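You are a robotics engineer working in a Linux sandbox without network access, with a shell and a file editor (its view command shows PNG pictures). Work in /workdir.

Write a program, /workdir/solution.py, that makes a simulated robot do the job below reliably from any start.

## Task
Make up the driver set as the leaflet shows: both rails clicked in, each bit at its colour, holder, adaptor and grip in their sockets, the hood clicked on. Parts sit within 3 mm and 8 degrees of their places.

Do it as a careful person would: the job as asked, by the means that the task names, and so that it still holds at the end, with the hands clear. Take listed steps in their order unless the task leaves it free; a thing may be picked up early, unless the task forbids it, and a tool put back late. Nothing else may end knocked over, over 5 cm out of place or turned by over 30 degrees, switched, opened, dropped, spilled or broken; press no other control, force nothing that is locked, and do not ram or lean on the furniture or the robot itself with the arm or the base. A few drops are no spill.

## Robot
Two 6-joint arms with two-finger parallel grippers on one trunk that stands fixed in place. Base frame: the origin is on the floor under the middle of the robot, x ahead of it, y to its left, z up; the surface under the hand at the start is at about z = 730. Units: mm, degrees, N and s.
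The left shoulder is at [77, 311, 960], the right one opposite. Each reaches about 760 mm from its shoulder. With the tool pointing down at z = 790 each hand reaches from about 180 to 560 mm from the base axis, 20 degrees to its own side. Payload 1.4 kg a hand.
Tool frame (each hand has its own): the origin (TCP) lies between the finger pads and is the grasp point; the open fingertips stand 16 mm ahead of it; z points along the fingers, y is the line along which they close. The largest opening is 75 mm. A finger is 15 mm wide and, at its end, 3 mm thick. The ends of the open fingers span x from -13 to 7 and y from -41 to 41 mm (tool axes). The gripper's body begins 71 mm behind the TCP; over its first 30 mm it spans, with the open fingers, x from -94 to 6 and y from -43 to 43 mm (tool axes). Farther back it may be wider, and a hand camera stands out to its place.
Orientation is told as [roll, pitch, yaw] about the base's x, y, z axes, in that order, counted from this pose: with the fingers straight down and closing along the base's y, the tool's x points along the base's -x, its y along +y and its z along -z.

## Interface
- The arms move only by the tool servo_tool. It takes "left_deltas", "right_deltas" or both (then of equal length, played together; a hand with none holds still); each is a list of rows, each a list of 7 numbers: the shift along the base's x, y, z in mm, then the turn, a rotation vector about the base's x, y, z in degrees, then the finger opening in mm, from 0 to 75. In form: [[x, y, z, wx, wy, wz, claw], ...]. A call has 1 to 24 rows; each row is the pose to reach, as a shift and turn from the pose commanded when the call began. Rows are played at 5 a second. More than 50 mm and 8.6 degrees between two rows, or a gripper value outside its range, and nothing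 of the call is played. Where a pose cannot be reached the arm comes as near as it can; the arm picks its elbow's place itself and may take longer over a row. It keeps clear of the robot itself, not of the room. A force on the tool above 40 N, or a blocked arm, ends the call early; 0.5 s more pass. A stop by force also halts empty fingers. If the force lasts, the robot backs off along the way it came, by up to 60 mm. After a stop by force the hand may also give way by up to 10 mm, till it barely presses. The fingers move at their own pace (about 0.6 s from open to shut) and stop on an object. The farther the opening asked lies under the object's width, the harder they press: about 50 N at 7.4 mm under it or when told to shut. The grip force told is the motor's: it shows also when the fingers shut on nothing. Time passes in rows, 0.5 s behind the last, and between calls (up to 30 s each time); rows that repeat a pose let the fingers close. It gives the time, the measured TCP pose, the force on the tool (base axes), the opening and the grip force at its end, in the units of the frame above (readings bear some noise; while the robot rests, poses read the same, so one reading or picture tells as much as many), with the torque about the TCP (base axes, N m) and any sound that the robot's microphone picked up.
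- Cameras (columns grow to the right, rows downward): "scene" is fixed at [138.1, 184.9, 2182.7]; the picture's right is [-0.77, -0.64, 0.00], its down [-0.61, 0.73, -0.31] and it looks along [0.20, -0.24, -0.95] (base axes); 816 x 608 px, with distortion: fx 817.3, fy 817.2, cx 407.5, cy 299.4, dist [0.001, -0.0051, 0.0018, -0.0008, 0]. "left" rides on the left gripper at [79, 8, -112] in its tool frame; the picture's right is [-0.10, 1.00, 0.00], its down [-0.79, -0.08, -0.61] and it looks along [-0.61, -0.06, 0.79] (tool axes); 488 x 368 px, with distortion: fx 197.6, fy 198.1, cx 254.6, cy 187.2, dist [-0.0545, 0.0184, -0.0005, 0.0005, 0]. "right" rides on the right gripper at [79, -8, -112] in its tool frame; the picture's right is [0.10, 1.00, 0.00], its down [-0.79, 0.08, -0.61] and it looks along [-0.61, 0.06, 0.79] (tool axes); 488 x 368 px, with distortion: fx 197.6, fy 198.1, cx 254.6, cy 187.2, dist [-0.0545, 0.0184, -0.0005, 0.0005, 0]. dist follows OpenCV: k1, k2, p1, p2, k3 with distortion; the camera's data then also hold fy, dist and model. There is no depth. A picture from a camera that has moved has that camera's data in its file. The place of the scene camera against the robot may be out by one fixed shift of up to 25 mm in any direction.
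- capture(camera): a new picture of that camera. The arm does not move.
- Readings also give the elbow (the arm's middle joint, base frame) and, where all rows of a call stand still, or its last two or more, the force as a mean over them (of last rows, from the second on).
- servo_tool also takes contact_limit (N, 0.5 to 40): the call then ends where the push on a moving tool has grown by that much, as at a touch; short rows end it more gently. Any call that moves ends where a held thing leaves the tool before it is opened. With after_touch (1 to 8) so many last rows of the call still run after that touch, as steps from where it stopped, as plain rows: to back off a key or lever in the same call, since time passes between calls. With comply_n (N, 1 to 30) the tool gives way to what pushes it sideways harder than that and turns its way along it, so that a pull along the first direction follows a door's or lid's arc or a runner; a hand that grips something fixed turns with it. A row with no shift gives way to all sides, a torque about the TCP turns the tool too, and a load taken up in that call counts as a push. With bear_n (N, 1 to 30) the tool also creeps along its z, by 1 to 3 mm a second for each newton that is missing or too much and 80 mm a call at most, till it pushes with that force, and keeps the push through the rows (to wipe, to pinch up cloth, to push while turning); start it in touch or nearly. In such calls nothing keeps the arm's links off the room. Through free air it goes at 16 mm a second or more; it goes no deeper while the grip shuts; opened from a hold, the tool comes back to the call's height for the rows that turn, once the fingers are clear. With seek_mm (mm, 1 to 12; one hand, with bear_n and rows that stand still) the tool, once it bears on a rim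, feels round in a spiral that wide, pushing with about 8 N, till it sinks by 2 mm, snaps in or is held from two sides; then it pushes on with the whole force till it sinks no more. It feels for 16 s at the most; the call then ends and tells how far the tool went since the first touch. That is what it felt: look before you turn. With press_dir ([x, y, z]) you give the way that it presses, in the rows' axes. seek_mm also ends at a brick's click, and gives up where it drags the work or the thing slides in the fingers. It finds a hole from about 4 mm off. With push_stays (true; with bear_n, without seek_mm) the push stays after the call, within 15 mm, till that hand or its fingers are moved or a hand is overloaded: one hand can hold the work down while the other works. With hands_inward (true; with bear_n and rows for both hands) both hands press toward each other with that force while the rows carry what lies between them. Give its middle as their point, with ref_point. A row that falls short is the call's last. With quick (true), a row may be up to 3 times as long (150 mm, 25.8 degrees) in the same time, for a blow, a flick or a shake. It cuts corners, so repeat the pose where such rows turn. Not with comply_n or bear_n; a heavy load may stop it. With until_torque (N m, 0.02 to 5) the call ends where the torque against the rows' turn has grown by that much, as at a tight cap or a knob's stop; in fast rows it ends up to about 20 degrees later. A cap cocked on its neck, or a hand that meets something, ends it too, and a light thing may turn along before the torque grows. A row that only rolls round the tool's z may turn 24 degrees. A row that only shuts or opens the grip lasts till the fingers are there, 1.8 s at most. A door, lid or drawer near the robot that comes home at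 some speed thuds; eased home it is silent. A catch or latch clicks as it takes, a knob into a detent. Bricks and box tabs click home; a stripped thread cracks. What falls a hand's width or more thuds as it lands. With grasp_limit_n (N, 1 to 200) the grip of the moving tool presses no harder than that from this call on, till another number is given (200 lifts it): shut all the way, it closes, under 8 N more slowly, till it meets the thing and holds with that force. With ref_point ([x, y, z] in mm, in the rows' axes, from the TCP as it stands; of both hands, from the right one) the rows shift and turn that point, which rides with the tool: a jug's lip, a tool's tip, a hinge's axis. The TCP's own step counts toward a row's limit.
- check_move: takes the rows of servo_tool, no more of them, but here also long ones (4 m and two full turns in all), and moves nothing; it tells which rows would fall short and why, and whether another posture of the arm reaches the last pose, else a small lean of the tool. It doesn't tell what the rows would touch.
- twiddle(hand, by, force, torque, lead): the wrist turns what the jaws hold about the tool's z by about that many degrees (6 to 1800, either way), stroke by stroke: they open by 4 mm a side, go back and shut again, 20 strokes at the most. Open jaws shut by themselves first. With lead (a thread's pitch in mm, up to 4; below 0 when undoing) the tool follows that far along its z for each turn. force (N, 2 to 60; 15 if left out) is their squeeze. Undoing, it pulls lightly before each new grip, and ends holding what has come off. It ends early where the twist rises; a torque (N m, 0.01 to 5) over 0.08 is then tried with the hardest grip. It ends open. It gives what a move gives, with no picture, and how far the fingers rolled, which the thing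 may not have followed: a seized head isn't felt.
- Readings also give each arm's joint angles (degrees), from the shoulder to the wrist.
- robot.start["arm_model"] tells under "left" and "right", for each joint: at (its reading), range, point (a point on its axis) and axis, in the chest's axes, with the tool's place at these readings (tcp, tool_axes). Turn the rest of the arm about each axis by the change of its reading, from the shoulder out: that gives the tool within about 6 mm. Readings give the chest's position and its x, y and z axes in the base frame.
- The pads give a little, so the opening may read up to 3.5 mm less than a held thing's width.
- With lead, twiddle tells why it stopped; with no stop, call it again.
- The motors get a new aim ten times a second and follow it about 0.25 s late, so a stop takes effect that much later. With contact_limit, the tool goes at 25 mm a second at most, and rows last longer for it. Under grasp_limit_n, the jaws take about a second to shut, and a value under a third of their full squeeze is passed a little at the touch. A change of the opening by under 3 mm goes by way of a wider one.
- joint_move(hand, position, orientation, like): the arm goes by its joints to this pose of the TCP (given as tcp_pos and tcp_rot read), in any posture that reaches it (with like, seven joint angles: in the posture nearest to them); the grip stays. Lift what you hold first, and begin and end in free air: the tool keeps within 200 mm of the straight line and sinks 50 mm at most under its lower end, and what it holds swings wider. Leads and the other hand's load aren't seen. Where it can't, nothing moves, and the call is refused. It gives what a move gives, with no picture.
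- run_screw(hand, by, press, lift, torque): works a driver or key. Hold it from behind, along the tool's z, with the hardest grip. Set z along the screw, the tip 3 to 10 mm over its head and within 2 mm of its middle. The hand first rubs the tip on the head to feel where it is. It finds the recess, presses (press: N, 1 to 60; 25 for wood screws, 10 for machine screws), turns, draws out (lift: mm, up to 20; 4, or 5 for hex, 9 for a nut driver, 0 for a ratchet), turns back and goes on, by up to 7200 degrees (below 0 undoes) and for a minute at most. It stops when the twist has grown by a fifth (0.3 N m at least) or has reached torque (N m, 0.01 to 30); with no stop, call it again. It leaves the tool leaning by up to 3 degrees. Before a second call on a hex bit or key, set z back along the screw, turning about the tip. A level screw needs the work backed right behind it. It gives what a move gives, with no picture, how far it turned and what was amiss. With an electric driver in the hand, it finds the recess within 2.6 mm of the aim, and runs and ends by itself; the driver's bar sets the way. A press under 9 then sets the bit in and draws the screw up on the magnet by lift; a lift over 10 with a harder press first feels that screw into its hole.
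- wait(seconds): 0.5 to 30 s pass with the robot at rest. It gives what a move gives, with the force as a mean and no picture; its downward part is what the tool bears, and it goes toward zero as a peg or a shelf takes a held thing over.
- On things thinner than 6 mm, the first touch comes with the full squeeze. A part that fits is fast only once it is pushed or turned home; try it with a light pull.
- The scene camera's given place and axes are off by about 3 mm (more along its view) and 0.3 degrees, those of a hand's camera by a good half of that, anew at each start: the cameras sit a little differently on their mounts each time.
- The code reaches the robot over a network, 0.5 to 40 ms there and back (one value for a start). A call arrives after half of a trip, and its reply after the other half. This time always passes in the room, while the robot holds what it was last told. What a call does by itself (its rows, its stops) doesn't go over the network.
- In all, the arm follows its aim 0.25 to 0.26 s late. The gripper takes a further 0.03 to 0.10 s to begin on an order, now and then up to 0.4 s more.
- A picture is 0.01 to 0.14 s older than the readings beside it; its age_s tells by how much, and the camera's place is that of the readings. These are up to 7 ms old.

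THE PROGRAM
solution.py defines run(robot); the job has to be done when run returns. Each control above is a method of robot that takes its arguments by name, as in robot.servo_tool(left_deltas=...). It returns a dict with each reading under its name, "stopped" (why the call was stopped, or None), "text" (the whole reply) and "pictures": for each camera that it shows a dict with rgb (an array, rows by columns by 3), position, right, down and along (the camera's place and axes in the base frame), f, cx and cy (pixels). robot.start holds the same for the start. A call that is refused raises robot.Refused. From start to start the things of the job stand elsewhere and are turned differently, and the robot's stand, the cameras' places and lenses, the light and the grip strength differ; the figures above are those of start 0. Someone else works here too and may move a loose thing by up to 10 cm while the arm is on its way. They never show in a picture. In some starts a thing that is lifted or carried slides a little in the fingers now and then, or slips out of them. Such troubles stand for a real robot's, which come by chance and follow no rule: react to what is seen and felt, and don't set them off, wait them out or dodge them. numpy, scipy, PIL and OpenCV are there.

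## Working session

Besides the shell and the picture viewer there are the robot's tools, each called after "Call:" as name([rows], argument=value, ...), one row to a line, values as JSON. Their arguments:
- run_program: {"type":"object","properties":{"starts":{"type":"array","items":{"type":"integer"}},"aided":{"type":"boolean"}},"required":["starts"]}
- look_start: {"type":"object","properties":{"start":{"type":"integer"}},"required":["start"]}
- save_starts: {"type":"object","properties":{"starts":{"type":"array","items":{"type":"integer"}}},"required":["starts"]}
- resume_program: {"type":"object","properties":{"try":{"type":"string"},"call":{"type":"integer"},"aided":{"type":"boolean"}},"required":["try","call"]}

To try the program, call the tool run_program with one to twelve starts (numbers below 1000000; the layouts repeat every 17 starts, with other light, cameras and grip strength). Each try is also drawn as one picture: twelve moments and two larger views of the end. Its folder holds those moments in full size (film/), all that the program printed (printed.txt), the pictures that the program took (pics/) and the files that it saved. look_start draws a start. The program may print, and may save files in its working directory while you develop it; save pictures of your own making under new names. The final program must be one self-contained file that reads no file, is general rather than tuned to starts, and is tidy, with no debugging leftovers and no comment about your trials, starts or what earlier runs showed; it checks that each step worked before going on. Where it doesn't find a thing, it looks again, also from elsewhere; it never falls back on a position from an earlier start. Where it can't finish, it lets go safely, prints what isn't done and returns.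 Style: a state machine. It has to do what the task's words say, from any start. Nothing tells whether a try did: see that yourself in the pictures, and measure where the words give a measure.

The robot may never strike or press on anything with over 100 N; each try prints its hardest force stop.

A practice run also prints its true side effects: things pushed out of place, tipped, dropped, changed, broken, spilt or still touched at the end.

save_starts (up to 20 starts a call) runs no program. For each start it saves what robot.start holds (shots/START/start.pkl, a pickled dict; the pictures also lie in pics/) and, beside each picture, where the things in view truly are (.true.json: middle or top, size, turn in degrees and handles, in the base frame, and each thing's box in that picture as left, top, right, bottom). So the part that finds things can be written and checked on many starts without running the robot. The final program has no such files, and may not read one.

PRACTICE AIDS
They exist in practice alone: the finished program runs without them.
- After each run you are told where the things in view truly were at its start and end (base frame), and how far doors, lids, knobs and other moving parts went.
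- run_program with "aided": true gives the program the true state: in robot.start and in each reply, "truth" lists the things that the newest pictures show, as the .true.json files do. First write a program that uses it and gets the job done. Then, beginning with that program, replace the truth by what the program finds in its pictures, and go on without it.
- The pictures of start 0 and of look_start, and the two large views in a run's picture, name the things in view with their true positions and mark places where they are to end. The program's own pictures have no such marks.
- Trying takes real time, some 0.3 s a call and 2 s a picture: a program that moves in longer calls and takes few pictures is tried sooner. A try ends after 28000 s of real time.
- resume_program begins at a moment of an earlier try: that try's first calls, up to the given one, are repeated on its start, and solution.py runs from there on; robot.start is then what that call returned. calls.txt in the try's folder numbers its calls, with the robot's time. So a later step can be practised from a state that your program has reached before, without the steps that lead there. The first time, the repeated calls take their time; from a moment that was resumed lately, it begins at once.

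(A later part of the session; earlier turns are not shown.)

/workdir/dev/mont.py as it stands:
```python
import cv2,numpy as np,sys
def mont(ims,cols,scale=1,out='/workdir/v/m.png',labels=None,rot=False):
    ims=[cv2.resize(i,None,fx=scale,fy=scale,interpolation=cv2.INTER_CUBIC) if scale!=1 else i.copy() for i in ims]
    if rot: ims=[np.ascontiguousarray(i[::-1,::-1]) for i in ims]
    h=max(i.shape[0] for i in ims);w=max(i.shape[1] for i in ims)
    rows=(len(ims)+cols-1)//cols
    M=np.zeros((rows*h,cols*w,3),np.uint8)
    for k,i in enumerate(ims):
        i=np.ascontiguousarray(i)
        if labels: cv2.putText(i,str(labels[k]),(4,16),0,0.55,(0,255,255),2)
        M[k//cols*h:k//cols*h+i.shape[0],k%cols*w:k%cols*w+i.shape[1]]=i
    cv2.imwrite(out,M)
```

```bash
cd /workdir; cat src/10_geom.py src/20_solid.py src/25_parts.py
```

```text
import itertools

import cv2
import numpy as np
from scipy import ndimage
from scipy.linalg import block_diag
from scipy.spatial.transform import Rotation

# ---------------------------------------------------------------------------------------------
# Geometry. Poses are 4 x 4 matrices; lengths are in mm and angles in degrees.
# ---------------------------------------------------------------------------------------------

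EX, EY, EZ = np.eye(3)
TOOL_DOWN = np.diag([-1.0, 1.0, -1.0])


def turn(vector):
    return cv2.Rodrigues(np.radians(np.asarray(vector, float)))[0]


def turn_of(matrix):
    return np.degrees(Rotation.from_matrix(matrix).as_rotvec())


def pose(place=(0, 0, 0), axes=None):
    out = np.eye(4)
    out[:3, 3] = place
    if axes is not None:
        out[:3, :3] = axes
    return out


def inverse(frame):
    return pose(-frame[:3, :3].T @ frame[:3, 3], frame[:3, :3].T)


def carry(frame, points):
    return np.asarray(points, float) @ frame[:3, :3].T + frame[:3, 3]


def shifted(frame, shift):
    return pose(frame[:3, 3] + shift, frame[:3, :3])


def nudged(frame, step):
    """The frame shifted by step[:3] and turned about its own origin by step[3:], in base axes."""
    return pose(frame[:3, 3] + step[:3], turn(step[3:]) @ frame[:3, :3])


def step_between(start, end):
    return np.r_[end[:3, 3] - start[:3, 3], turn_of(end[:3, :3] @ start[:3, :3].T)]


def length(vector):
    return float(np.linalg.norm(vector))


def unit(vector):
    return vector / np.maximum(np.linalg.norm(vector, axis=-1, keepdims=True), 1e-9)


def azimuth(vector):
    return float(np.degrees(np.arctan2(vector[1], vector[0])))


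def angle_between(a, b):
    return float(np.degrees(np.arccos(np.clip(unit(a) @ unit(b), -1, 1))))


def tool_axes(heading, lean, roll=0.0):
    """A tool that leans forward along the heading and is then rolled about its fingers."""
    return turn(EZ * heading) @ turn(-EY * lean) @ turn(EZ * roll) @ TOOL_DOWN


# ---------------------------------------------------------------------------------------------
# Solid models: everything is made of convex pieces of one colour each.
# ---------------------------------------------------------------------------------------------

class Piece:
    """A convex solid between two rings of corners. The edges of a piece of trust 0 are not used."""

    def __init__(self, low, high, colour, side=None, trust=1.0):
        low, high = np.asarray(low, float), np.asarray(high, float)
        count = len(low)
        self.corners = np.vstack([low, high])
        self.trust = trust
        here, ahead = np.arange(count), np.roll(np.arange(count), -1)
        walls = np.cross(high[ahead] - low, high - low[ahead])
        caps = [np.cross(ring - ring.mean(0), ring[ahead] - ring.mean(0)).sum(0) for ring in (low, high)]
        normals = unit(np.vstack([walls, caps]))
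        centres = np.vstack([(low + high + low[ahead] + high[ahead]) / 4, low.mean(0), high.mean(0)])
        outward = np.sign(np.sum(normals * (centres - self.corners.mean(0)), axis=1))
        self.normals = normals * outward[:, None]
        self.offsets = np.sum(self.normals * centres, axis=1)
        self.colours = np.array([colour if side is None else side] * count + [colour] * 2, float)
        self.ends = np.vstack([np.c_[here, ahead], np.c_[here, ahead] + count, np.c_[ahead, ahead + count]])
        self.faces = np.vstack([np.c_[here, np.full(count, count)], np.c_[here, np.full(count, count + 1)],
                                np.c_[here, ahead]])
        self.sharp = np.r_[np.ones(2 * count, bool), np.full(count, count < 9)]


def box(x, y, z, colour, side=None, trust=1.0):
    ring = np.array([(x[0], y[0]), (x[1], y[0]), (x[1], y[1]), (x[0], y[1])], float)
    return Piece(np.c_[ring, [z[0]] * 4], np.c_[ring, [z[1]] * 4], colour, side, trust)


def rod(width, z, colour, side=None, at=(0, 0), trust=1.0):
    """An upright cylinder, or a cone if two widths are given."""
    angles = np.arange(16) * np.pi / 8
    ring = np.c_[np.cos(angles), np.sin(angles)] * 0.5064
    low, high = (np.c_[ring * w + at, [h] * 16] for w, h in zip(np.broadcast_to(width, 2), z))
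    return Piece(low, high, colour, side, trust)


def hexagon(flats, z, colour, side=None, at=(0, 0), trust=1.0, corner=0.0):
    """An upright hexagonal prism with a corner in the given direction."""
    angles = np.radians(np.arange(6) * 60 + corner)
    ring = np.c_[np.cos(angles), np.sin(angles)] * flats / np.sqrt(3) + at
    return Piece(np.c_[ring, [z[0]] * 6], np.c_[ring, [z[1]] * 6], colour, side, trust)


def about(middle, size):
    return middle - size / 2, middle + size / 2


class Shape:
    """Pieces that move together, with their edges and faces gathered into arrays."""

    def __init__(self, pieces):
        self.pieces = pieces
        first_face = np.cumsum([0] + [len(p.normals) for p in pieces])
        self.first_corner = np.cumsum([0] + [len(p.corners) for p in pieces])[:-1]
        self.corners = np.vstack([p.corners for p in pieces])
        self.normals = np.vstack([p.normals for p in pieces])
        self.offsets = np.concatenate([p.offsets for p in pieces])
        self.ends = np.vstack([p.corners[p.ends] for p in pieces])
        self.faces = np.vstack([p.faces + first for p, first in zip(pieces, first_face)])
        self.sharp = np.concatenate([p.sharp for p in pieces])
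        self.trust = np.concatenate([np.full(len(p.ends), p.trust) for p in pieces])


class Body:
    """A shape at a pose. play: how far the pose may be out (x, y, z, then turns); None if fixed."""

    def __init__(self, shape, frame, play=None, on_hand=False, used=True):
        self.shape, self.frame, self.play, self.on_hand, self.used = shape, frame, play, on_hand, used
        self.seen = self.match = 0.0


# ---------------------------------------------------------------------------------------------
# The things of the job. The board's and the case's origin is under the middle of the case, with
# the colour patches toward +x; a part's origin is the middle of its foot.
# ---------------------------------------------------------------------------------------------

WOOD, BROWN, BROWN_SIDE = (175, 145, 95), (125, 88, 58), (78, 52, 30)
TEAL, TEAL_SIDE, DARK, STEEL = (24, 44, 50), (12, 24, 26), (18, 19, 21), (58, 52, 46)
COLOURS = {"red": (170, 28, 32), "orange": (215, 105, 35), "yellow": (205, 180, 40), "green": (35, 115, 55),
           "blue": (35, 72, 160), "purple": (85, 50, 145), "pink": (210, 125, 165), "white": (205, 210, 215)}
BIT_PLACES = dict(zip(COLOURS, (80.0, 58.0, 36.0, 14.0, -14.0, -36.0, -58.0, -80.0)))
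RACK_HOLES = [(x, y) for x in (-20, 40) for y in (180, 220, 260, 300)]
STAND_HOLES = [(-35, -180), (-35, -235)]
BOARD_X, BOARD_Y, BOARD_THICK = (-100, 180), (-400, 400), 10.0
PLATE, RAIL_X, SOCKET_X, LIP_X = 5.9, 7.0, -16.5, -5.0


def spot(width, height, at=(0, 0), trust=1.0):
    """A round hole, as it looks from above."""
    return rod(width, (height, height + 0.05), DARK, None, at, trust)


def board_shape():
    pieces = [box(BOARD_X, BOARD_Y, (-BOARD_THICK, 0), WOOD, (120, 90, 50), 0.5),
              box(about(-87, 14), about(333.5, 107), (0, 0.05), (205, 200, 190)),
              box(about(-35, 28), about(-207.5, 105), (0, 13.9), BROWN, BROWN_SIDE)]
    pieces += [box(about(x, 28), about(240, 170), (0, 13.9), BROWN, BROWN_SIDE) for x in (-20, 40)]
    pieces += [spot(8.5, 13.9, at) for at in RACK_HOLES + STAND_HOLES]
    for a, b in itertools.product((1, -1), repeat=2):
        pieces += [box(sorted((a * 50, a * 25)), sorted((b * 113, b * 105)), (0, 3.2), BROWN, BROWN_SIDE),
                   box(sorted((a * 50, a * 42)), sorted((b * 113, b * 88)), (0, 3.2), BROWN, BROWN_SIDE)]
    return Shape(pieces)


def case_shape():
    pieces = [box(about(0, 82), about(0, 208), (0, PLATE), TEAL, TEAL_SIDE)]
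    pieces += [box(about(34.1, 13.2), about(y, 17.3), (PLATE, PLATE + 0.05), COLOURS[name])
               for name, y in BIT_PLACES.items()]
    for y, top, side in ((60, (170, 170, 170), (35, 50, 52)), (0, (160, 135, 45), (35, 42, 20))):
        at = (SOCKET_X, y)
        pieces += [rod(15, (PLATE, 17.9), side, None, at, 0), rod(15, (17.9, 18.9), top, side, at),
                   hexagon(7, (18.9, 18.95), DARK, None, at)]
    at, top, side = (SOCKET_X, -60.1), (190, 90, 55), (120, 50, 28)
    pieces += [rod(25.3, (PLATE, 15.5), top, side, at, 0.3), rod(25.3, (15.5, 17.5), top, side, at),
               rod(21.2, (17.5, 17.55), (95, 38, 20), None, at)]
    walls = [((-32, -30), (-97.5, 97.5), 12.1), ((20, 22), (-97.5, 97.5), 12.1), ((-32, 22), (95.5, 97.5), 12.1),
             ((-32, 22), (-97.5, -95.5), 12.1), ((-3.4, -1.4), (-93, 93), 11), ((15.4, 17.4), (-93, 93), 11)]
    pieces += [box(x, y, (PLATE, top), TEAL, (19, 36, 41), 0.3) for x, y, top in walls]
    return Shape(pieces)


def rail_shape():
    holes = [hexagon(8, (14, 14.05), (25, 25, 27), None, (x, 0), corner=30) for x in (-33, -11, 11, 33)]
    return Shape([box(about(0, 88), about(0, 16), (0, 14), (95, 98, 108), (66, 64, 66))] + holes)


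def bit_shape(colour):
    return Shape([rod(6.9, (0, 23), STEEL, trust=0.6), rod(11.9, (23, 37.7), colour),
                  rod((6.6, 4.5), (37.7, 49.5), (95, 90, 85), trust=0.1)])


def holder_shape():
    return Shape([rod(6.9, (0, 22), (50, 38, 24), trust=0.6), rod(12, (22, 53), (125, 105, 78), trust=0.3),
                  rod(12, (53, 54), (225, 228, 232), (125, 105, 78)), spot(7.2, 54)])


def adaptor_shape():
    return Shape([rod(7, (0, 21.7), (110, 68, 12)), rod(12.8, (21.7, 34.9), (120, 85, 22), (95, 68, 14)),
                  rod(7.2, (34.9, 45), (135, 95, 30), (110, 75, 18), trust=0.4)])


def grip_shape():
    orange = (135, 52, 24)
    return Shape([rod((17, 20.3), (0, 5), orange), rod(20.3, (5, 13), orange), rod(20.6, (13, 25), (18, 16, 15)),
                  rod(20.3, (25, 28), orange), rod((20.3, 14.5), (28, 37), orange),
                  rod(10.9, (37, 50), (150, 165, 185), (55, 60, 58)), spot(7, 50)])


def hood_shape():
    """The clear walls hardly show; its red rim and its label do."""
    red, rim = (150, 70, 50), (0, 1.7)
    return Shape([box((-101, 101), (-29.7, -27.7), rim, red), box((-101, 101), (27.7, 29.7), rim, red),
                  box((-101, -99), (-29.7, 29.7), rim, red), box((99, 101), (-29.7, 29.7), rim, red),
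                  box(about(0, 61), about(0, 16.4), (60.1, 60.2), (45, 62, 68))])


def finger_shape(opening):
    """The fingers as the hand's camera sees them, and a mask over the gripper's body."""
    grey = (52, 52, 54)
    pieces = [box((-100, 12), (-75, 75), (-135, -44), grey, None, 0)]
    for s in (1, -1):
        rings = [[(near, s * (opening / 2 + inner), z), (near, s * (opening / 2 + outer), z),
                  (far, s * (opening / 2 + outer), z), (far, s * (opening / 2 + inner), z)]
                 for z, near, far, inner, outer in ((14.1, 7.6, -4.3, -0.4, 2.5), (-12.2, 7.3, -28.3, 0.2, 7.3),
                                                    (-44.5, 6.7, -60, 1.0, 21.3))]
        pieces += [Piece(rings[0], rings[1], grey), Piece(rings[1], rings[2], grey)]
    return Shape(pieces)
```

```bash
cd /workdir; cat src/30_vision.py src/40_chain.py
```

```text
# ---------------------------------------------------------------------------------------------
# Vision: the edges of the models are matched to the edges in a picture.
# ---------------------------------------------------------------------------------------------

TAP = 0.5                                   # spacing of the readings across an edge, px
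TAPS = (np.arange(16) - 7.5) * TAP
NEAR = 15.0                                 # nothing closer to a camera is looked at
GAMMA = 2.2                                 # of the cameras
UNKNOWN = (78, 100, 92)                     # colour taken for what no model covers: the table


def slope_filter(count, blur):
    """Takes readings across an edge to their blurred slope."""
    gaps = (np.arange(count - 1)[:, None] - np.arange(count - 1)[None, :]) * TAP
    smooth = np.exp(-0.5 * (gaps / blur) ** 2) * TAP / (blur * np.sqrt(2 * np.pi))
    return (smooth @ np.diff(np.eye(count), axis=0) / TAP).astype(np.float32)


def as_light(colours):
    """Runs of colours as amounts of light, in which a lens blurs evenly, on about their own scale."""
    level = colours.mean(axis=(-2, -1), keepdims=True) + 8
    return level / GAMMA * ((colours + 8) / level) ** GAMMA


class View:
    """An undistorted picture. Its camera sits at mount on a carrier (a tool) whose pose is frame."""

    def __init__(self, picture, frame=None, mount=None):
        lens = np.array([[picture["f"], 0, picture["cx"]], [0, picture.get("fy", picture["f"]), picture["cy"]],
                         [0, 0, 1]])
        rows, columns = picture["rgb"].shape[:2]
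        self.f, self.centre = float(picture["f"]), np.array([picture["cx"] + 16.0, picture["cy"] + 12.0])
        plain = np.array([[self.f, 0, self.centre[0]], [0, self.f, self.centre[1]], [0, 0, 1]])
        mx, my = cv2.initUndistortRectifyMap(lens, np.asarray(picture.get("dist", np.zeros(5)), float), None,
                                             plain, (columns + 32, rows + 24), cv2.CV_32FC1)
        self.image = cv2.remap(picture["rgb"].astype(np.float32), mx, my, cv2.INTER_CUBIC,
                               borderMode=cv2.BORDER_REPLICATE).clip(0, 255)
        self.valid = (mx > 4) & (my > 4) & (mx < columns - 5) & (my < rows - 5)
        self.frame = camera_pose(picture) if frame is None else frame
        self.mount = np.eye(4) if mount is None else mount
        self.play = None

    @property
    def camera(self):
        return self.frame @ self.mount

    def placing(self, body):
        """The pose of a body in the camera's frame."""
        return inverse(self.mount if body.on_hand else self.camera) @ body.frame

    def pixels(self, points):
        return points[..., :2] / np.maximum(points[..., 2:], NEAR) * self.f + self.centre

    def project(self, points):
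        return self.pixels(carry(inverse(self.camera), points))

    def inside(self, pixels):
        at = np.clip(np.round(pixels), 0, np.array(self.valid.shape[::-1]) - 1).astype(int)
        return self.valid[at[..., 1], at[..., 0]]

    def read(self, pixels, image=None):
        grid = pixels.astype(np.float32)
        return cv2.remap(self.image if image is None else image, grid[..., 0], grid[..., 1], cv2.INTER_LINEAR,
                         borderMode=cv2.BORDER_REPLICATE)

    def ground(self, pixels, height):
        """Where the rays of these pixels meet a level plane."""
        flat = (np.asarray(pixels, float) - self.centre) / self.f
        rays = np.concatenate([flat, np.ones(flat.shape[:-1] + (1,))], -1) @ self.camera[:3, :3].T
        return self.camera[:3, 3] + rays * (height - self.camera[2, 3]) / rays[..., 2:]

    def cast(self, bodies, pixels):
        """What the models show at these pixels: colour, depth, the body's number and its trust."""
        u, v = pixels.reshape(-1, 2).T.astype(np.float32)
        rays = np.c_[(u - self.centre[0]) / self.f, (v - self.centre[1]) / self.f, np.ones(len(u))]
        colour = np.tile(np.float32(UNKNOWN), (len(u), 1))
        depth, owner, trust = np.full(len(u), 1e5), np.full(len(u), -1), np.ones(len(u))
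        for number, body in enumerate(bodies):
            placing = self.placing(body)
            eye = inverse(placing)[:3, 3]
            corners = carry(placing, body.shape.corners)
            drawn, first = self.pixels(corners), body.shape.first_corner
            low, high = np.minimum.reduceat(drawn, first), np.maximum.reduceat(drawn, first)
            cut = np.minimum.reduceat(corners[:, 2], first) < NEAR
            low[cut], high[cut] = -1e5, 1e5
            wanted = ((np.maximum.reduceat(corners[:, 2], first) > NEAR) & (low[:, 0] < u.max())
                      & (high[:, 0] > u.min()) & (low[:, 1] < v.max()) & (high[:, 1] > v.min()))
            for k in np.flatnonzero(wanted):
                piece = body.shape.pieces[k]
                near = np.flatnonzero((u > low[k, 0]) & (u < high[k, 0]) & (v > low[k, 1]) & (v < high[k, 1]))
                if not len(near):
                    continue
                rate = (piece.normals @ placing[:3, :3].T) @ rays[near].T + 1e-12
                reach = (piece.offsets - piece.normals @ eye)[:, None] / rate
                entries = np.where(rate < 0, reach, -1e9)
                entry = entries.max(0)
                hit = (entry < np.where(rate > 0, reach, 1e9).min(0)) & (entry > 0) & (entry < depth[near])
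                near = near[hit]
                colour[near] = piece.colours[entries[:, hit].argmax(0)]
                depth[near], owner[near], trust[near] = entry[hit], number, piece.trust
        size = pixels.shape[:-1]
        return colour.reshape(size + (3,)), depth.reshape(size), owner.reshape(size), trust.reshape(size)


def camera_pose(picture):
    axes = np.column_stack([picture["right"], picture["down"], picture["along"]])
    return pose(picture["position"], Rotation.from_matrix(axes).as_matrix())


class Edges:
    """Points on the model edges that a view should show, with the change of colour across each."""

    def __init__(self, view, bodies, spacing=3.0):
        found = [self.along_edges(view, body, spacing) + (number,) for number, body in enumerate(bodies)
                 if body.used]
        local, seen, across, weight = (np.concatenate([f[k] for f in found]) for k in range(4))
        owner = np.concatenate([np.full(len(f[0]), f[4]) for f in found])
        keep = np.zeros(len(local), bool)
        slope = np.zeros((len(local), len(TAPS) - 1, 3), np.float32)
        pixels = view.pixels(seen)
        if len(local):
            colour, depth, shown, trust = view.cast(bodies, pixels[:, None] + TAPS[:, None] * across[:, None])
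            gap = np.abs(depth[:, 7:9] - seen[:, 2:]) < 1.0 + 2.0 * seen[:, 2:] / view.f
            keep = (gap & (shown[:, 7:9] == owner[:, None])).any(1) & (trust[:, 3:-3].min(1) > 0)
            keep &= np.linalg.norm(colour[:, 7] - colour[:, 8], axis=1) > 12
            slope = slope_filter(len(TAPS), 0.9) @ as_light(colour)
            slope *= np.exp(-0.5 * ((TAPS[1:] - TAP / 2) / 1.6) ** 2).astype(np.float32)[:, None]
        self.local, self.pixels, self.across = local[keep], pixels[keep], across[keep]
        self.weight, self.owner, self.slope = weight[keep], owner[keep], slope[keep]

    @staticmethod
    def along_edges(view, body, spacing):
        shape, placing = body.shape, view.placing(body)
        facing = (shape.normals @ inverse(placing)[:3, 3] > shape.offsets)[shape.faces]
        ends = carry(placing, shape.ends)
        drawn = (facing[:, 0] != facing[:, 1]) | (shape.sharp & facing[:, 0])
        drawn &= (shape.trust > 0) & (ends[:, :, 2].max(1) > NEAR)
        ends, trust = ends[drawn], shape.trust[drawn]
        run = ends[:, 1] - ends[:, 0]
        for k in (0, 1):
            behind = ends[:, k, 2] < NEAR
            ends[behind, k] += run[behind] * ((NEAR - ends[behind, k, 2]) / run[behind, 2])[:, None]
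        flat = view.pixels(ends)
        span = np.linalg.norm(flat[:, 1] - flat[:, 0], axis=1)
        gap = np.where(span > 150, 2.5 * spacing, spacing)
        counts = np.diff(np.floor(np.r_[0, np.cumsum(span / gap)] + 0.5)).astype(int)
        edge = np.repeat(np.arange(len(span)), counts)
        share = (np.arange(len(edge)) - np.repeat(np.cumsum(counts) - counts, counts) + 0.5) / counts[edge]
        near, far = (1 - share) / ends[edge, 0, 2], share / ends[edge, 1, 2]
        seen = (ends[edge, 0] * near[:, None] + ends[edge, 1] * far[:, None]) / (near + far)[:, None]
        across = unit(flat[:, 1] - flat[:, 0])[edge][:, ::-1] * [1, -1]
        keep = view.inside(view.pixels(seen))
        return carry(inverse(placing), seen[keep]), seen[keep], across[keep], trust[edge][keep]

    def match(self, view, reach):
        """For each point: how far across its edge the picture shows it, and how alike (0 to 1)."""
        steps = int(round(reach / TAP))
        line = (np.arange(len(TAPS) + 2 * steps) - 7.5 - steps) * TAP
        colour = view.read(self.pixels[:, None] + line[:, None] * self.across[:, None])
        slope = slope_filter(len(line), 0.5) @ as_light(colour)
        windows = np.lib.stride_tricks.sliding_window_view(slope, len(TAPS) - 1, axis=1)
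        wanted = self.slope / np.linalg.norm(self.slope, axis=(1, 2), keepdims=True)
        answer = np.einsum("nsct,ntc->ns", windows, wanted)
        taper = np.exp(-0.5 * ((TAPS[1:] - TAP / 2) / 2.2) ** 2)
        power = np.einsum("nsct,t->ns", windows ** 2, taper)
        floor = 4.0 + 0.12 * np.linalg.norm(self.slope, axis=(1, 2))[:, None]
        alike = answer / np.sqrt(power + floor ** 2)
        peaks = (answer[:, 1:-1] >= answer[:, :-2]) & (answer[:, 1:-1] >= answer[:, 2:])
        liking = np.where(peaks, alike[:, 1:-1] - 0.12 * (np.arange(1 - steps, steps) / steps) ** 2, -1)
        best, rows = liking.argmax(1) + 1, np.arange(len(liking))
        left, middle, right = (answer[rows, best + k] for k in (-1, 0, 1))
        fine = np.clip((right - left) / np.maximum(2 * (2 * middle - left - right), 1e-6), -0.5, 0.5)
        return (best - steps + fine) * TAP, np.where(liking.max(1) > -1, alike[rows, best], 0).clip(0, 1)

    def motion(self, view, bodies, free):
        """Where the points are drawn now, and how they move in the picture with each free pose."""
        seen = np.zeros((len(self.local), 3))
        moves = np.zeros((len(self.local), 3, 6 * len(free)))
        for number, body in enumerate(bodies):
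            rows = np.flatnonzero(self.owner == number)
            if not len(rows):
                continue
            seen[rows] = carry(view.placing(body), self.local[rows])
            placed = carry(body.frame, self.local[rows])
            back = (view.mount if body.on_hand else view.camera)[:3, :3].T
            for k, item in enumerate(free):
                if item is body or (item is view and not body.on_hand):
                    arm = np.radians(placed - item.frame[:3, 3])
                    spin = np.stack([np.cross(axis, arm) for axis in np.eye(3)], axis=2)
                    both = np.concatenate([np.broadcast_to(np.eye(3), spin.shape), spin], axis=2)
                    moves[rows, :, 6 * k:6 * k + 6] = back @ both * (1 if item is body else -1)
        depth = np.maximum(seen[:, 2], NEAR)[:, None, None]
        return view.pixels(seen), view.f * (moves[:, :2] - seen[:, :2, None] / depth * moves[:, 2:]) / depth


def stiffness(play):
    """Weights of a pose's prior, from six spreads or from a full matrix of weights."""
    play = np.asarray(play, float)
    return np.diag(1 / play ** 2) if play.ndim == 1 else play


def fit(views, bodies, reaches=(4.0, 2.0), priors=None):
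    """Moves the free views and bodies till the models' edges lie on those of the pictures."""
    free = [item for item in views + bodies if item.play is not None]
    priors = priors or {}
    priors = [priors.get(item, item.frame) for item in free]
    held = np.zeros((6 * len(free),) * 2)
    for k, item in enumerate(free):
        held[6 * k:6 * k + 6, 6 * k:6 * k + 6] = stiffness(item.play)
    normal = held
    for reach in reaches:
        found = []
        for view in views:
            edges = Edges(view, bodies)
            if len(edges.local):
                offset, alike = edges.match(view, reach)
                found.append((view, edges, np.sum(edges.pixels * edges.across, axis=1) + offset, alike))
        tally = np.zeros((len(bodies), 2))
        for width in np.linspace(reach + 0.5, max(0.4 * reach, 1.0), 4):
            normal = held.copy()
            pull = held @ np.concatenate([step_between(i.frame, p) for i, p in zip(free, priors)] or [[]])
            tally[:] = 0
            for view, edges, target, alike in found:
                pixels, moves = edges.motion(view, bodies, free)
                slope = np.einsum("nc,nck->nk", edges.across, moves)
                miss = target - np.sum(pixels * edges.across, axis=1)
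                good = np.clip((alike - 0.35) / 0.4, 0, 1)
                weight = edges.weight * good * np.clip(1 - (miss / width) ** 2, 0, 1) ** 2 / (0.5 * width) ** 2
                normal += slope.T @ (slope * weight[:, None])
                pull += slope.T @ (miss * weight)
                np.add.at(tally, edges.owner, edges.weight[:, None] * np.c_[np.ones(len(miss)),
                                                                            good * (np.abs(miss) < 1.0)])
            if free:
                for item, step in zip(free, np.linalg.solve(normal, pull).reshape(-1, 6)):
                    item.frame = nudged(item.frame, step)
    for body, (seen, matched) in zip(bodies, tally):
        body.seen, body.match = seen, matched / max(seen, 1e-6)
    if free:
        spread = np.linalg.inv(normal)
        for k, item in enumerate(free):
            item.spread = spread[6 * k:6 * k + 6, 6 * k:6 * k + 6]


def slope_images(view, blur):
    """The picture's slopes to the right and downward, scaled so that a clear edge has length 1."""
    soft = cv2.GaussianBlur(view.image, (0, 0), blur)
    both = np.dstack([cv2.Sobel(soft, cv2.CV_32F, 1, 0), cv2.Sobel(soft, cv2.CV_32F, 0, 1)]) / 8
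    size = np.sqrt(np.sum(both ** 2, axis=2, keepdims=True))
    return both / (size + 7.0 / blur) * view.valid[..., None]


def edge_score(slopes, edges, pixels):
    """For each guess of where the edge points are drawn: how well the picture agrees, up to 1."""
    wanted = unit(edges.slope.sum(1))
    wanted = np.c_[wanted * edges.across[:, :1], wanted * edges.across[:, 1:]] * edges.weight[:, None]
    at = np.clip(pixels + 0.5, 0, np.array(slopes.shape[1::-1]) - 1).astype(np.int32)
    there = slopes.reshape(-1, 6)[at[..., 1] * slopes.shape[1] + at[..., 0]]
    return there.reshape(len(at), -1) @ wanted.ravel().astype(np.float32) / edges.weight.sum()


def search(view, bodies, item, rounds=(4.0, 2.5, 1.5)):
    """Tries many poses of one view or body within its play and keeps the one that fits best."""
    edges = Edges(view, bodies, spacing=6.0 if item is view else 2.5)
    if len(edges.local) < 8:
        return
    pixels, moves = edges.motion(view, bodies, [item])
    moves = moves.reshape(-1, 6).astype(np.float32)
    held = stiffness(item.play)
    chance = np.random.default_rng(0)
    centre, scatter = np.zeros(6), np.linalg.inv(held) * 1.5
    for blur in rounds:
        slopes = slope_images(view, blur)
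        for _ in range(2):
            steps = np.vstack([centre, chance.multivariate_normal(centre, scatter, 500)])
            drawn = pixels.astype(np.float32) + (steps.astype(np.float32) @ moves.T).reshape(len(steps), -1, 2)
            score = edge_score(slopes, edges, drawn) - 0.002 * np.sum(steps @ held * steps, axis=1)
            best = steps[np.argsort(-score)[:20]]
            centre, scatter = best[0], np.cov(best.T) + 0.05 * scatter
    item.frame = nudged(item.frame, centre)


# ---------------------------------------------------------------------------------------------
# Kinematics
# ---------------------------------------------------------------------------------------------

JOINTS = [0, 1, 3, 4, 5, 6]                 # the readings that belong to real joints
STRAIGHT = 14.0                             # the elbow's angle when the arm is stretched


def wrapped(angle):
    return (angle + 180) % 360 - 180


class Chain:
    """Kinematics of one arm: a swivel, three parallel joints and two wrist joints whose axes meet."""

    def __init__(self, start, side):
        model = start["arm_model"][side]
        chest = pose(start["chest position"], Rotation.from_matrix(np.array(start["chest axes"]).T).as_matrix())
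        self.zero = np.array(model["at"])[JOINTS]
        self.low, self.high = np.array(model["range"])[JOINTS].T
        self.points = carry(chest, np.array(model["point"])[JOINTS])
        self.axes = unit(np.array(model["axis"])[JOINTS] @ chest[:3, :3].T)
        self.crosses = np.array([np.cross(np.eye(3), axis) for axis in self.axes])
        self.tool = chest @ pose(model["tcp"], Rotation.from_matrix(np.array(model["tool_axes"]).T).as_matrix())
        self.shoulder = self.points[0]

        self.plain = np.r_[self.zero[:4], 90.0, self.zero[5]]
        tool, axes, points = self.links(self.plain)
        wrist = points[5] + axes[5] * ((points[4] - points[5]) @ axes[5])
        self.wrist = carry(inverse(tool), wrist)
        self.outward = np.cross(axes[1], EZ)
        self.bones = np.diff((np.vstack([self.shoulder, points[1:4], wrist]) @ np.c_[self.outward, EZ]) @ [1, 1j])
        self.gimbal = Rotation.from_matrix(np.c_[axes[4], axes[1], np.cross(axes[4], axes[1])]).as_matrix()
        self.from_gimbal = tool[:3, :3].T @ self.gimbal
        self.senses = np.sign([axes[0, 2], axes[5] @ self.gimbal[:, 2]])

    def links(self, angles):
        """The tool's pose, and each joint's axis and a point on it."""
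        bend = np.radians(np.asarray(angles, float) - self.zero)[..., None, None]
        steps = np.zeros(bend.shape[:-2] + (4, 4))
        steps[..., :3, :3] = (np.eye(3) + np.sin(bend) * self.crosses
                              + (1 - np.cos(bend)) * (self.crosses @ self.crosses))
        steps[..., :3, 3] = self.points - np.einsum("...jab,jb->...ja", steps[..., :3, :3], self.points)
        steps[..., 3, 3] = 1
        for k in range(1, 6):
            steps[..., k, :, :] = steps[..., k - 1, :, :] @ steps[..., k, :, :]
        axes = np.einsum("...jab,jb->...ja", steps[..., :3, :3], self.axes)
        points = np.einsum("...jab,jb->...ja", steps[..., :3, :3], self.points) + steps[..., :3, 3]
        return steps[..., 5, :, :] @ self.tool, axes, points

    def forward(self, angles):
        return self.links(angles)[0]

    def rates(self, angles, point=None):
        """How a point of the tool moves (mm) and turns (degrees) for a degree of each joint."""
        tool, axes, points = self.links(angles)
        point = tool[:3, 3] if point is None else point
        return np.vstack([np.radians(np.cross(axes, point - points)).T, axes.T])

    def solve(self, frames):
        """Joint angles for tool poses, and the room that is left: mm of reach or twice the degrees to a limit."""
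        frames = np.asarray(frames, float)
        flat = frames.reshape(-1, 4, 4)
        wrist = flat[:, :3, :3] @ self.wrist + flat[:, :3, 3] - self.shoulder
        swing = np.arctan2(wrist[:, 1], wrist[:, 0]) - np.radians(azimuth(self.outward))
        back = Rotation.from_rotvec(-swing[:, None] * EZ).as_matrix()
        rest = self.gimbal.T @ back @ flat[:, :3, :3] @ self.from_gimbal
        pitch = np.arctan2(rest[:, 0, 2], rest[:, 2, 2])
        side, roll = -np.arcsin(np.clip(rest[:, 1, 2], -1, 1)), np.arctan2(rest[:, 1, 0], rest[:, 1, 1])
        stub, upper, fore, hand = self.bones
        span = np.hypot(wrist[:, 0], wrist[:, 1]) + 1j * wrist[:, 2] - stub - hand * np.exp(-1j * pitch)
        fold = np.arccos(np.clip((abs(span) ** 2 - abs(upper) ** 2 - abs(fore) ** 2) / abs(2 * upper * fore), -1, 1))
        lift = np.angle(span) - np.angle(abs(upper) + abs(fore) * np.exp(-1j * fold))
        first, second = np.angle(upper) - lift, np.angle(fore) - (lift - fold)
        bends = np.c_[swing * self.senses[0], first, second - first, pitch - second, side, roll * self.senses[1]]
        angles = wrapped(self.plain + np.degrees(bends))
        room = np.minimum(abs(upper) + abs(fore) - abs(span),
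                          2 * np.minimum(angles - self.low, self.high - angles).min(1))
        return angles.reshape(frames.shape[:-2] + (6,)), room.reshape(frames.shape[:-2])
```

```bash
cd /workdir; cat src/50_arm.py dev/lib.py dev/rig.py
```

```text
# ---------------------------------------------------------------------------------------------
# One arm. "tool" is the pose that the motors tell, "true" the pose that the pictures have shown.
# ---------------------------------------------------------------------------------------------

LAG = np.array([0.27, 1.42, 0.72, 0.68, 0.72, 0.68])        # how far friction holds each joint back
DROOP = np.array([0.0, 0.2, 0.05, 0.0, 0.0, 0.0])           # where in that band gravity leaves it
JERK = np.array([0.16, 0.17, 0.28, 0.13, 0.13, 0.13])       # how uncertain a joint's stop is


class Sag:
    """Learns from pictures how far the hand truly is from its readings, posture by posture."""

    STEADY = np.array([0.8, 1.0, 1.2, 2.0, 1.8, 1.8]) ** 2
    CHANGING = np.array([0.25, 0.5, 0.6, 0.9, 0.7, 0.5]) ** 2
    SLACK = np.array([0.15, 0.1, 0.1, 0.2, 0.1, 0.1]) ** 2
    FRAME = np.diag([3.0, 3.0, 3.0, 0.3, 0.3, 0.3]) ** 2
    SPAN = np.array([45.0, 35.0, 45.0, 45.0, 40.0, 70.0])

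    def __init__(self, chain):
        self.chain = chain
        self.travel = 0.0
        self.looks = []

    def site(self, angles, travel):
        return angles, self.chain.rates(angles), travel

    def likeness(self, these, those):
        (qa, ja, ta), (qb, jb, tb) = ([np.array(column) for column in zip(*sites)] for sites in (these, those))
        near = np.exp(-0.5 * np.sum(((qa[:, None] - qb) / self.SPAN) ** 2, axis=2))[..., None]
        recent = np.exp(-np.abs(ta[:, None] - tb) / 4.0)[..., None]
        joints = self.STEADY + near * self.CHANGING + recent * self.SLACK
        blocks = np.einsum("aij,abj,bkj->aibk", ja, joints, jb)
        blocks += (0.5 + 0.5 * near[:, None]) * self.FRAME[None, :, None, :]
        return blocks.reshape(6 * len(these), 6 * len(those))

    def learn(self, angles, error, spread):
        self.looks = self.looks[-44:] + [(self.site(angles, self.travel), error, spread)]
        sites, errors, spreads = zip(*self.looks)
        self.inverse = np.linalg.inv(self.likeness(sites, sites) + block_diag(*spreads))
        self.weights = self.inverse @ np.concatenate(errors)

    def expect(self, angles, travel=0.0):
        """The likely error at these angles, reached after that much more travel, and its covariance."""
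        here = [self.site(angles, self.travel + travel)]
        own = self.likeness(here, here)
        if not self.looks:
            return np.zeros(6), own
        shared = self.likeness(here, [look[0] for look in self.looks])
        return shared @ self.weights, own - shared @ self.inverse @ shared.T


class Arm:
    def __init__(self, robot, side):
        self.robot, self.side = robot, side
        self.chain = Chain(robot.start, side)
        self.sag = Sag(self.chain)
        self.angles = self.chain.zero
        self.take(robot.start)
        self.aim, self.command, self.claw = self.tool, self.angles, self.opening
        self.told_mount = inverse(self.tool) @ camera_pose(robot.start["pictures"][side])
        self.mount = self.told_mount
        self.lag = LAG.copy()

    def take(self, reply):
        rot = Rotation.from_euler("xyz", reply[self.side + "_tcp_rot"], degrees=True).as_matrix()
        self.note(pose(reply[self.side + "_tcp_pos"], rot @ TOOL_DOWN),
                  np.array(reply[self.side + "_joint angles"])[JOINTS])
        self.force = np.array(reply[self.side + "_contact_force"])
        self.opening = reply[self.side + "_opening"]
        self.reply = reply

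    def note(self, tool, rough):
        """Sharpens the rounded joint angles with the tool's pose."""
        rates = self.chain.rates(rough)
        angles = rough + np.linalg.solve(rates.T @ rates + np.eye(6),
                                         rates.T @ step_between(self.chain.forward(rough), tool))
        self.sag.travel += np.abs(angles - self.angles).max()
        self.angles, self.tool = angles, self.chain.forward(angles)

    @property
    def true(self):
        return nudged(self.tool, self.sag.expect(self.angles)[0])

    def angles_for(self, frame):
        """The joint readings at which the hand truly has this pose."""
        angles = self.chain.solve(frame)[0]
        for _ in range(3):
            error = self.sag.expect(angles, np.abs(angles - self.angles).max())[0]
            angles = self.chain.solve(nudged(frame, -error))[0]
        return np.clip(angles, self.chain.low + 2, self.chain.high - 2)

    def send(self, commands, claws=None, **options):
        """Plays rows given as joint commands. Tells whether they ran to their end."""
        frames = self.chain.forward(np.array(commands))
        claws = np.broadcast_to(self.claw if claws is None else claws, len(frames))
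        for first in range(0, len(frames), 24):
            last = min(first + 24, len(frames)) - 1
            rows = [step_between(self.aim, frames[k]).tolist() + [float(claws[k])] for k in range(first, last + 1)]
            self.take(self.robot.servo_tool(**{self.side + "_deltas": rows}, **options))
            self.aim, self.command, self.claw = frames[last], np.array(commands[last]), float(claws[last])
            if self.reply["stopped"]:
                self.aim, self.command = self.tool, self.angles
                return False
        return True

    def rows_along(self, path, pace=1.0, ease=True):
        """Rows for a path of joint angles: paced, and set ahead of each joint by its friction."""
        path = np.array(path)
        frames = self.chain.forward(path)
        steps = np.array([step_between(a, b) for a, b in zip(frames, frames[1:])])
        cost = np.hypot(np.linalg.norm(steps[:, :3], axis=1) / 42, np.linalg.norm(steps[:, 3:], axis=1) / 7.5)
        along = np.r_[0, np.cumsum(cost + 1e-6)]
        marks = [along[-1]]
        while marks[-1] > 0:
            marks.append(marks[-1] - min(pace, 0.06 * 2.2 ** (len(marks) - 1) if ease else pace))
        marks = (np.array(marks[-2::-1]) - marks[-1]) * along[-1] / (along[-1] - marks[-1])
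        wanted = np.array([np.interp(marks, along, column) for column in path.T]).T
        lead, rows = np.clip(self.command - self.angles + DROOP, -self.lag, self.lag), []
        for before, angles in zip(np.vstack([path[0], wanted]), wanted):
            lead = np.clip(lead + 8 * (angles - before), -self.lag, self.lag)
            rows.append(angles + lead - DROOP)
        return rows

    def within_limits(self, rows):
        """The same rows, with more put between any two that lie too far apart."""
        out = [self.command]
        for row in rows:
            step = step_between(*self.chain.forward(np.array([out[-1], row])))
            count = int(max(length(step[:3]) / 47, length(step[3:]) / 8.2)) + 1
            out += list(np.linspace(out[-1], row, count + 1)[1:])
        return out[1:]

    def line(self, start, goal):
        """Joint angles along the straight line between two postures."""
        first, last = self.chain.forward(np.array([start, goal]))
        step = step_between(first, last)
        shares = np.linspace(0, 1, int(length(step[:3]) / 10 + length(step[3:]) / 3) + 2)
        return list(self.chain.solve([nudged(first, step * share) for share in shares])[0][1:])

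    def follow(self, path, claw=None, pace=1.0, rest=True, **options):
        rows = self.rows_along([self.angles] + list(path), pace, ease=rest)
        if rest:
            rows += [rows[-1], 0.3 * rows[-1] + 0.7 * (path[-1] - DROOP)]
        return self.send(self.within_limits(rows), claw, **options)

    def move(self, *frames, **options):
        """Takes the hand along straight lines through these true poses."""
        path = [self.angles]
        for frame in frames:
            path += self.line(path[-1], self.angles_for(frame))
        return self.follow(path[1:], **options)

    def trim(self, point, wish, weights):
        """A small step (shift of a point on the tool, turn) by those joints that can make it most exactly."""
        rates = self.chain.rates(self.angles, point) * np.asarray(weights)[:, None]
        wish, best = wish * weights, (np.inf, None)
        for chosen in itertools.product((0.0, 1.0), repeat=6):
            some = rates * chosen
            step = np.linalg.solve(some.T @ some + 0.02 * np.eye(6), some.T @ wish)
            cost = np.sum((some @ step - wish) ** 2) + np.sum((some * JERK) ** 2)
            best = min(best, (cost, step), key=lambda pair: pair[0])
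        step = best[1]
        moving = np.abs(step) > 0.04
        if not moving.any():
            return False
        goal, lead = self.angles + step - DROOP, np.sign(step) * moving * self.lag
        before = self.angles
        rows = [goal + lead - 0.6 * step, goal + lead - 0.2 * step, goal + lead, goal + lead, goal + 0.2 * lead]
        self.send(self.within_limits(rows))
        self.last_trim = step, self.angles - before
        return True

    def set_claw(self, claw, **options):
        self.send([self.command], claw, **options)

    def reset_aim(self, frame):
        """Goes to a pose in free air by a call that makes the commanded pose known again."""
        command = self.angles_for(frame) - DROOP
        aim = self.chain.forward(command)
        rot = Rotation.from_matrix(aim[:3, :3] @ TOOL_DOWN).as_euler("xyz", degrees=True)
        self.take(self.robot.joint_move(hand=self.side, position=aim[:3, 3].tolist(), orientation=rot.tolist(),
                                        like=np.insert(command, 2, 0).tolist()))
        self.aim, self.command = aim, command

    def picture(self):
        """A view from the hand's camera, at the pose that is expected and with the play that this has."""
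        picture = self.robot.capture(camera=self.side)["pictures"][self.side]
        self.note(camera_pose(picture) @ inverse(self.told_mount), self.angles)
        error, spread = self.sag.expect(self.angles)
        view = View(picture, nudged(self.tool, error), self.mount)
        view.play = np.linalg.inv(2 * spread + np.diag([0.5, 0.5, 0.5, 0.2, 0.2, 0.2]) ** 2)
        return view

    def learn(self, view):
        self.sag.learn(self.angles, step_between(self.tool, view.frame),
                       view.spread + np.diag([0.05, 0.05, 0.05, 0.02, 0.02, 0.02]) ** 2)
import glob,pickle,json,sys,time,os
for _f in sorted(glob.glob('/workdir/src/*.py')): exec(compile(open(_f).read(),_f,'exec'))
from mont import mont
np.set_printoptions(precision=2,suppress=True,linewidth=180)
CASE={0:(520,-130),1:(470,-80),2:(520,-30),3:(470,-130),4:(470,-80),5:(520,-80),6:(470,-130),7:(470,20),8:(470,-80),9:(470,-30),10:(470,-30),11:(470,20),12:(520,20),13:(470,-80),14:(520,-130),15:(470,-130),16:(470,20)}
def tcp(o,side): return pose(o[side+'_tcp_pos'],Rotation.from_euler('xyz',o[side+'_tcp_rot'],degrees=True).as_matrix()@TOOL_DOWN)
def overlay(view,bodies,scale=3,crop=None,rot=True,gamma=0.8):
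    im=(255*(view.image/255)**gamma).astype(np.uint8)[:,:,::-1]
    im=cv2.resize(im,None,fx=scale,fy=scale,interpolation=cv2.INTER_CUBIC)
    e=Edges(view,bodies)
    if len(e.local):
        off,al=e.match(view,2.)
        for p,o,a in zip(e.pixels,off,al):
            c=(0,255,0) if a>.55 and abs(o)<.5 else (0,255,255) if a>.55 and abs(o)<1 else (0,0,255)
            cv2.circle(im,tuple(np.round(((p+.5)*scale-.5)*4).astype(int)),4,c,-1,cv2.LINE_AA,2)
    if crop is not None:
        x0,y0,x1,y1=[max(0,int(v*scale)) for v in crop];im=im[y0:y1,x0:x1]
    return np.ascontiguousarray(im[::-1,::-1] if rot else im)
# development only: a robot wrapper that logs all calls
import pickle,os
class Rig:
    def __init__(s,robot):
        s.robot=robot;s.start=robot.start;s.Refused=robot.Refused;s.f=open('calls.pkl','wb');s.n=0
        pickle.dump(('start',{},dict(robot.start)),s.f)
    def __getattr__(s,name):
        if name.startswith('__'): raise AttributeError(name)
        def call(**kw):
            s.n+=1
            try: o=getattr(s.robot,name)(**kw)
            except s.Refused as e:
                pickle.dump((name,kw,{'refused':str(e)}),s.f);s.f.flush();raise
            pickle.dump((name,kw,dict(o)),s.f);s.f.flush();return o
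        return call
def load(p):
    out=[]
    with open(p,'rb') as f:
        while True:
            try: out.append(pickle.load(f))
            except EOFError: return out
```

```bash
cd /workdir; cat dev/x3.py; cat solution.py
```

```text
from lib import *
from rig import *
NOM=pickle.load(open('/workdir/v/PF.pkl','rb'))[1]
def own(frame,spreads):
    R=block_diag(frame[:3,:3],frame[:3,:3]);return R@np.diag(1/np.array(spreads,float)**2)@R.T
class X:
    def __init__(s,robot,state=None):
        s.robot=robot=Rig(robot);s.out=open('out.txt','w');s.shots=[]
        s.th=robot.start['truth']
        s.c=np.array([t for t in s.th if t['name']=='red collar bit'][0]['centre'])-[40,260,25]
        s.R=Arm(robot,'right');s.L=Arm(robot,'left')
        s.board=Body(board_shape(),pose(s.c));s.case=Body(case_shape(),pose(s.c),[.15,.15,.01,.01,.01,.06]);s.parts={}
        for t in s.th:
            n=t['name'];sh=rail_shape() if n=='bit rail' else bit_shape(COLOURS[n.split()[0]]) if 'collar' in n else holder_shape() if 'holder' in n else adaptor_shape() if 'adaptor' in n else grip_shape() if 'stubby' in n else hood_shape() if 'hood' in n else None
            if sh is None: continue
            n=n.split()[0] if 'collar' in n else n.split()[-1]
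            if n=='rail': n='rail2' if 'rail1' in s.parts else 'rail1'
            s.parts[n]=Body(sh,pose((*t['centre'][:2],t['foot_top_z'][0]),turn(EZ*t['yaw'])))
        s.held={'left':None,'right':None}
    def P(s,*a): print(*a,file=s.out,flush=True)
    def calib(s,A):
        vs=[];f=np.eye(4);play=np.array([1.8,1.5,1.8,.2,.2,.2])
        for op in(75,20):
            A.set_claw(op);v=A.picture();v.play=None;b=Body(finger_shape(A.opening),f,play,on_hand=True)
            bs=[b,Body(s.board.shape,s.board.frame,used=False)]
            fit([v],bs,(4,2,1.5),{b:f});f=b.frame;play=np.linalg.inv(b.spread);s.P('calib',op,step_between(np.eye(4),f),'%.2f'%b.match)
        A.mount=inverse(f)@A.mount
    def look(s,A,tag='',free=None,play=None):
        v=A.picture();h=s.held[A.side];g=v.frame
        for b in s.parts.values(): b.play=None
        if free is not None: free.play=play
        if h is not None: h.play=play if (free is h) else np.linalg.inv(np.linalg.inv(h.inhand)+np.diag([.1,.03,.1,.1,.2,.1])**2)
        bs=[s.board,s.case,Body(finger_shape(A.opening),np.eye(4),on_hand=True,used=False)]+[b for b in s.parts.values() if not b.on_hand or b is h]
        pri={b:b.frame for b in bs+[v]}
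        if np.trace(np.linalg.inv(v.play)[:3,:3])>12: search(v,bs,v)
        fit([v],bs,(4,2,1.5),pri)
        if s.board.match>.4 or s.case.match>.4: A.learn(v)
        else: s.P('LOST')
        if h is not None: h.inhand=np.linalg.inv(h.spread*3+np.eye(6)*1e-4)
        s.shots.append((tag,A.side,v.image.astype(np.uint8),v.f,v.centre,v.frame,A.mount,A.opening,s.case.match,[(n,b.frame,b.on_hand) for n,b in s.parts.items() if b in bs],s.case.frame,s.robot.n));pickle.dump(s.shots,open('shots.pkl','wb'));s.v=v
        return v
    def align(s,A,goal,point=(0,0,0),w=(1,1,.3,.25,.25,.15),n=3,tol=.5):
        for i in range(n+1):
            s.look(A,'align');T=goal();pt=point() if callable(point) else point;tip=carry(A.true,pt);wish=step_between(A.true,T);wish[:3]=carry(T,pt)-tip
            if i==n or length(wish*w)<tol or not A.trim(tip,wish,np.array(w)): break
        s.P('  aligned',i,-wish,'%.2f'%s.case.match)
    def over(s,A,T,up,claw=None,z=880):
        a=A.true;A.move(pose((*a[:2,3],max(z,a[2,3])),a[:3,:3]),pose((*T[:2,3],z),T[:3,:3]),shifted(T,(0,0,up)),claw=claw)
    def pick(s,A,name,grasp,width,up=40,play=(1,1,.05,.1,.1,1),rise=55):
        p=s.parts[name];goal=lambda:grasp(p.frame)
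        s.over(A,goal(),rise,claw=min(75,width+20));s.look(A,'over',p,play);A.move(goal(),pace=.4);s.look(A,'at',p,np.array(play)/2);s.align(A,goal,w=(.7,.7,.7,.25,.25,.15),tol=1.,n=2)
        A.set_claw(0);s.look(A,'closed',p,own(p.frame,(.7,.7,.05,1,1,1) if width!=16 and width<50 else (.5,.5,.05,.2,.2,1)));G=A.true
        p.frame=inverse(G)@p.frame;p.on_hand=True;p.inhand=np.linalg.inv(np.diag([.3,.2,.3,.3,.5,.3])**2);s.held[A.side]=p;f=p.frame
        s.P('closed',name,A.opening,A.force,'inhand',f[:3,3],f[:3,2],'%.2f'%p.match)
        A.move(shifted(G,(0,0,up)),pace=.4);s.look(A,'lifted');s.P('lifted',A.opening,step_between(f,p.frame),'%.2f'%p.match)
    def release(s,A,claw):
        p=s.held[A.side];p.frame=A.true@p.frame;p.on_hand=False;s.held[A.side]=None;A.set_claw(claw)
    def say(s,A):
        t=A.reply['text'].split('chest axes')[1].split('\n',1)
        return t[1].replace('\n',' | ') if len(t)>1 else ''
    def where(s,A,Y):
        p=s.held[A.side];return step_between(Y(),A.true@p.frame)
    def truth(s,A,n):
        o=s.robot.capture(camera=A.side);return [(np.array(t['centre'])-s.c,t['yaw'],t['tilt']) for t in o['truth'] if n in t['name']]
    def place(s,A,Y,depth,w,claw,steps=(2,6,12,20),tag=''):
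        p=s.held[A.side];goal=lambda up:(lambda:shifted(Y(),(0,0,up))@inverse(p.frame))
        s.over(A,goal(0)(),depth+22);s.look(A,'above');A.move(goal(depth+2)(),pace=.4);s.align(A,goal(depth+2),lambda:p.frame[:3,3],w)
        s.P('N',s.robot.n,tag)
        A.move(goal(depth-3)(),pace=.1);s.look(A,'down');s.P('down',s.where(A,Y),A.force,s.say(A))
        for dz in steps:
            A.follow(A.line(A.angles,A.angles_for(goal(-dz)())),pace=.1,rest=False);s.look(A,'press');s.P('press',dz,s.where(A,Y),A.force,A.opening,s.say(A))
        A.send(A.within_limits([A.angles]));s.release(A,claw);A.move(shifted(A.true,(0,0,45)),pace=.4);s.look(A,'after',p,own(p.frame,(1,1,1,2,2,2)));s.P('after',step_between(Y(),p.frame),'%.2f'%p.match,'case',step_between(s.board.frame,s.case.frame))
import sys;sys.path.insert(0,'/workdir/dev')
from x3 import *
def run(robot):
    x=X(robot);L,R,c,P=x.L,x.R,x.c,x.P
    L.move(pose(c+(0,130,150),tool_axes(-25,15)));x.calib(L);x.look(L)
    x.pick(L,'rail1',lambda f:f@pose((0,0,25),tool_axes(180,25)),16)
    x.place(L,lambda:x.case.frame@pose((7,47,5.9),turn(EZ*90)),5,(1,1,.3,.8,.5,.8),24,(2,8,16,25,35))
    P(x.truth(L,'rail'))
    for name,h1,h2 in (('red',0,-30),('orange',-10,-10),('yellow',-20,-5)):
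        x.pick(L,name,lambda f:pose(f[:3,3]+(0,0,39),tool_axes(h1,20)),12,play=(.4,.4,.05,1,1,.1))
        x.place(L,lambda:x.case.frame@pose((7,BIT_PLACES[name],8),turn(EZ*(-90+h2-h1))),12,(1,1,.3,.25,.25,.15),17,(0,6,14),tag=name)
        P(x.truth(L,name))
    L.move(shifted(L.true,(0,0,50)))
```

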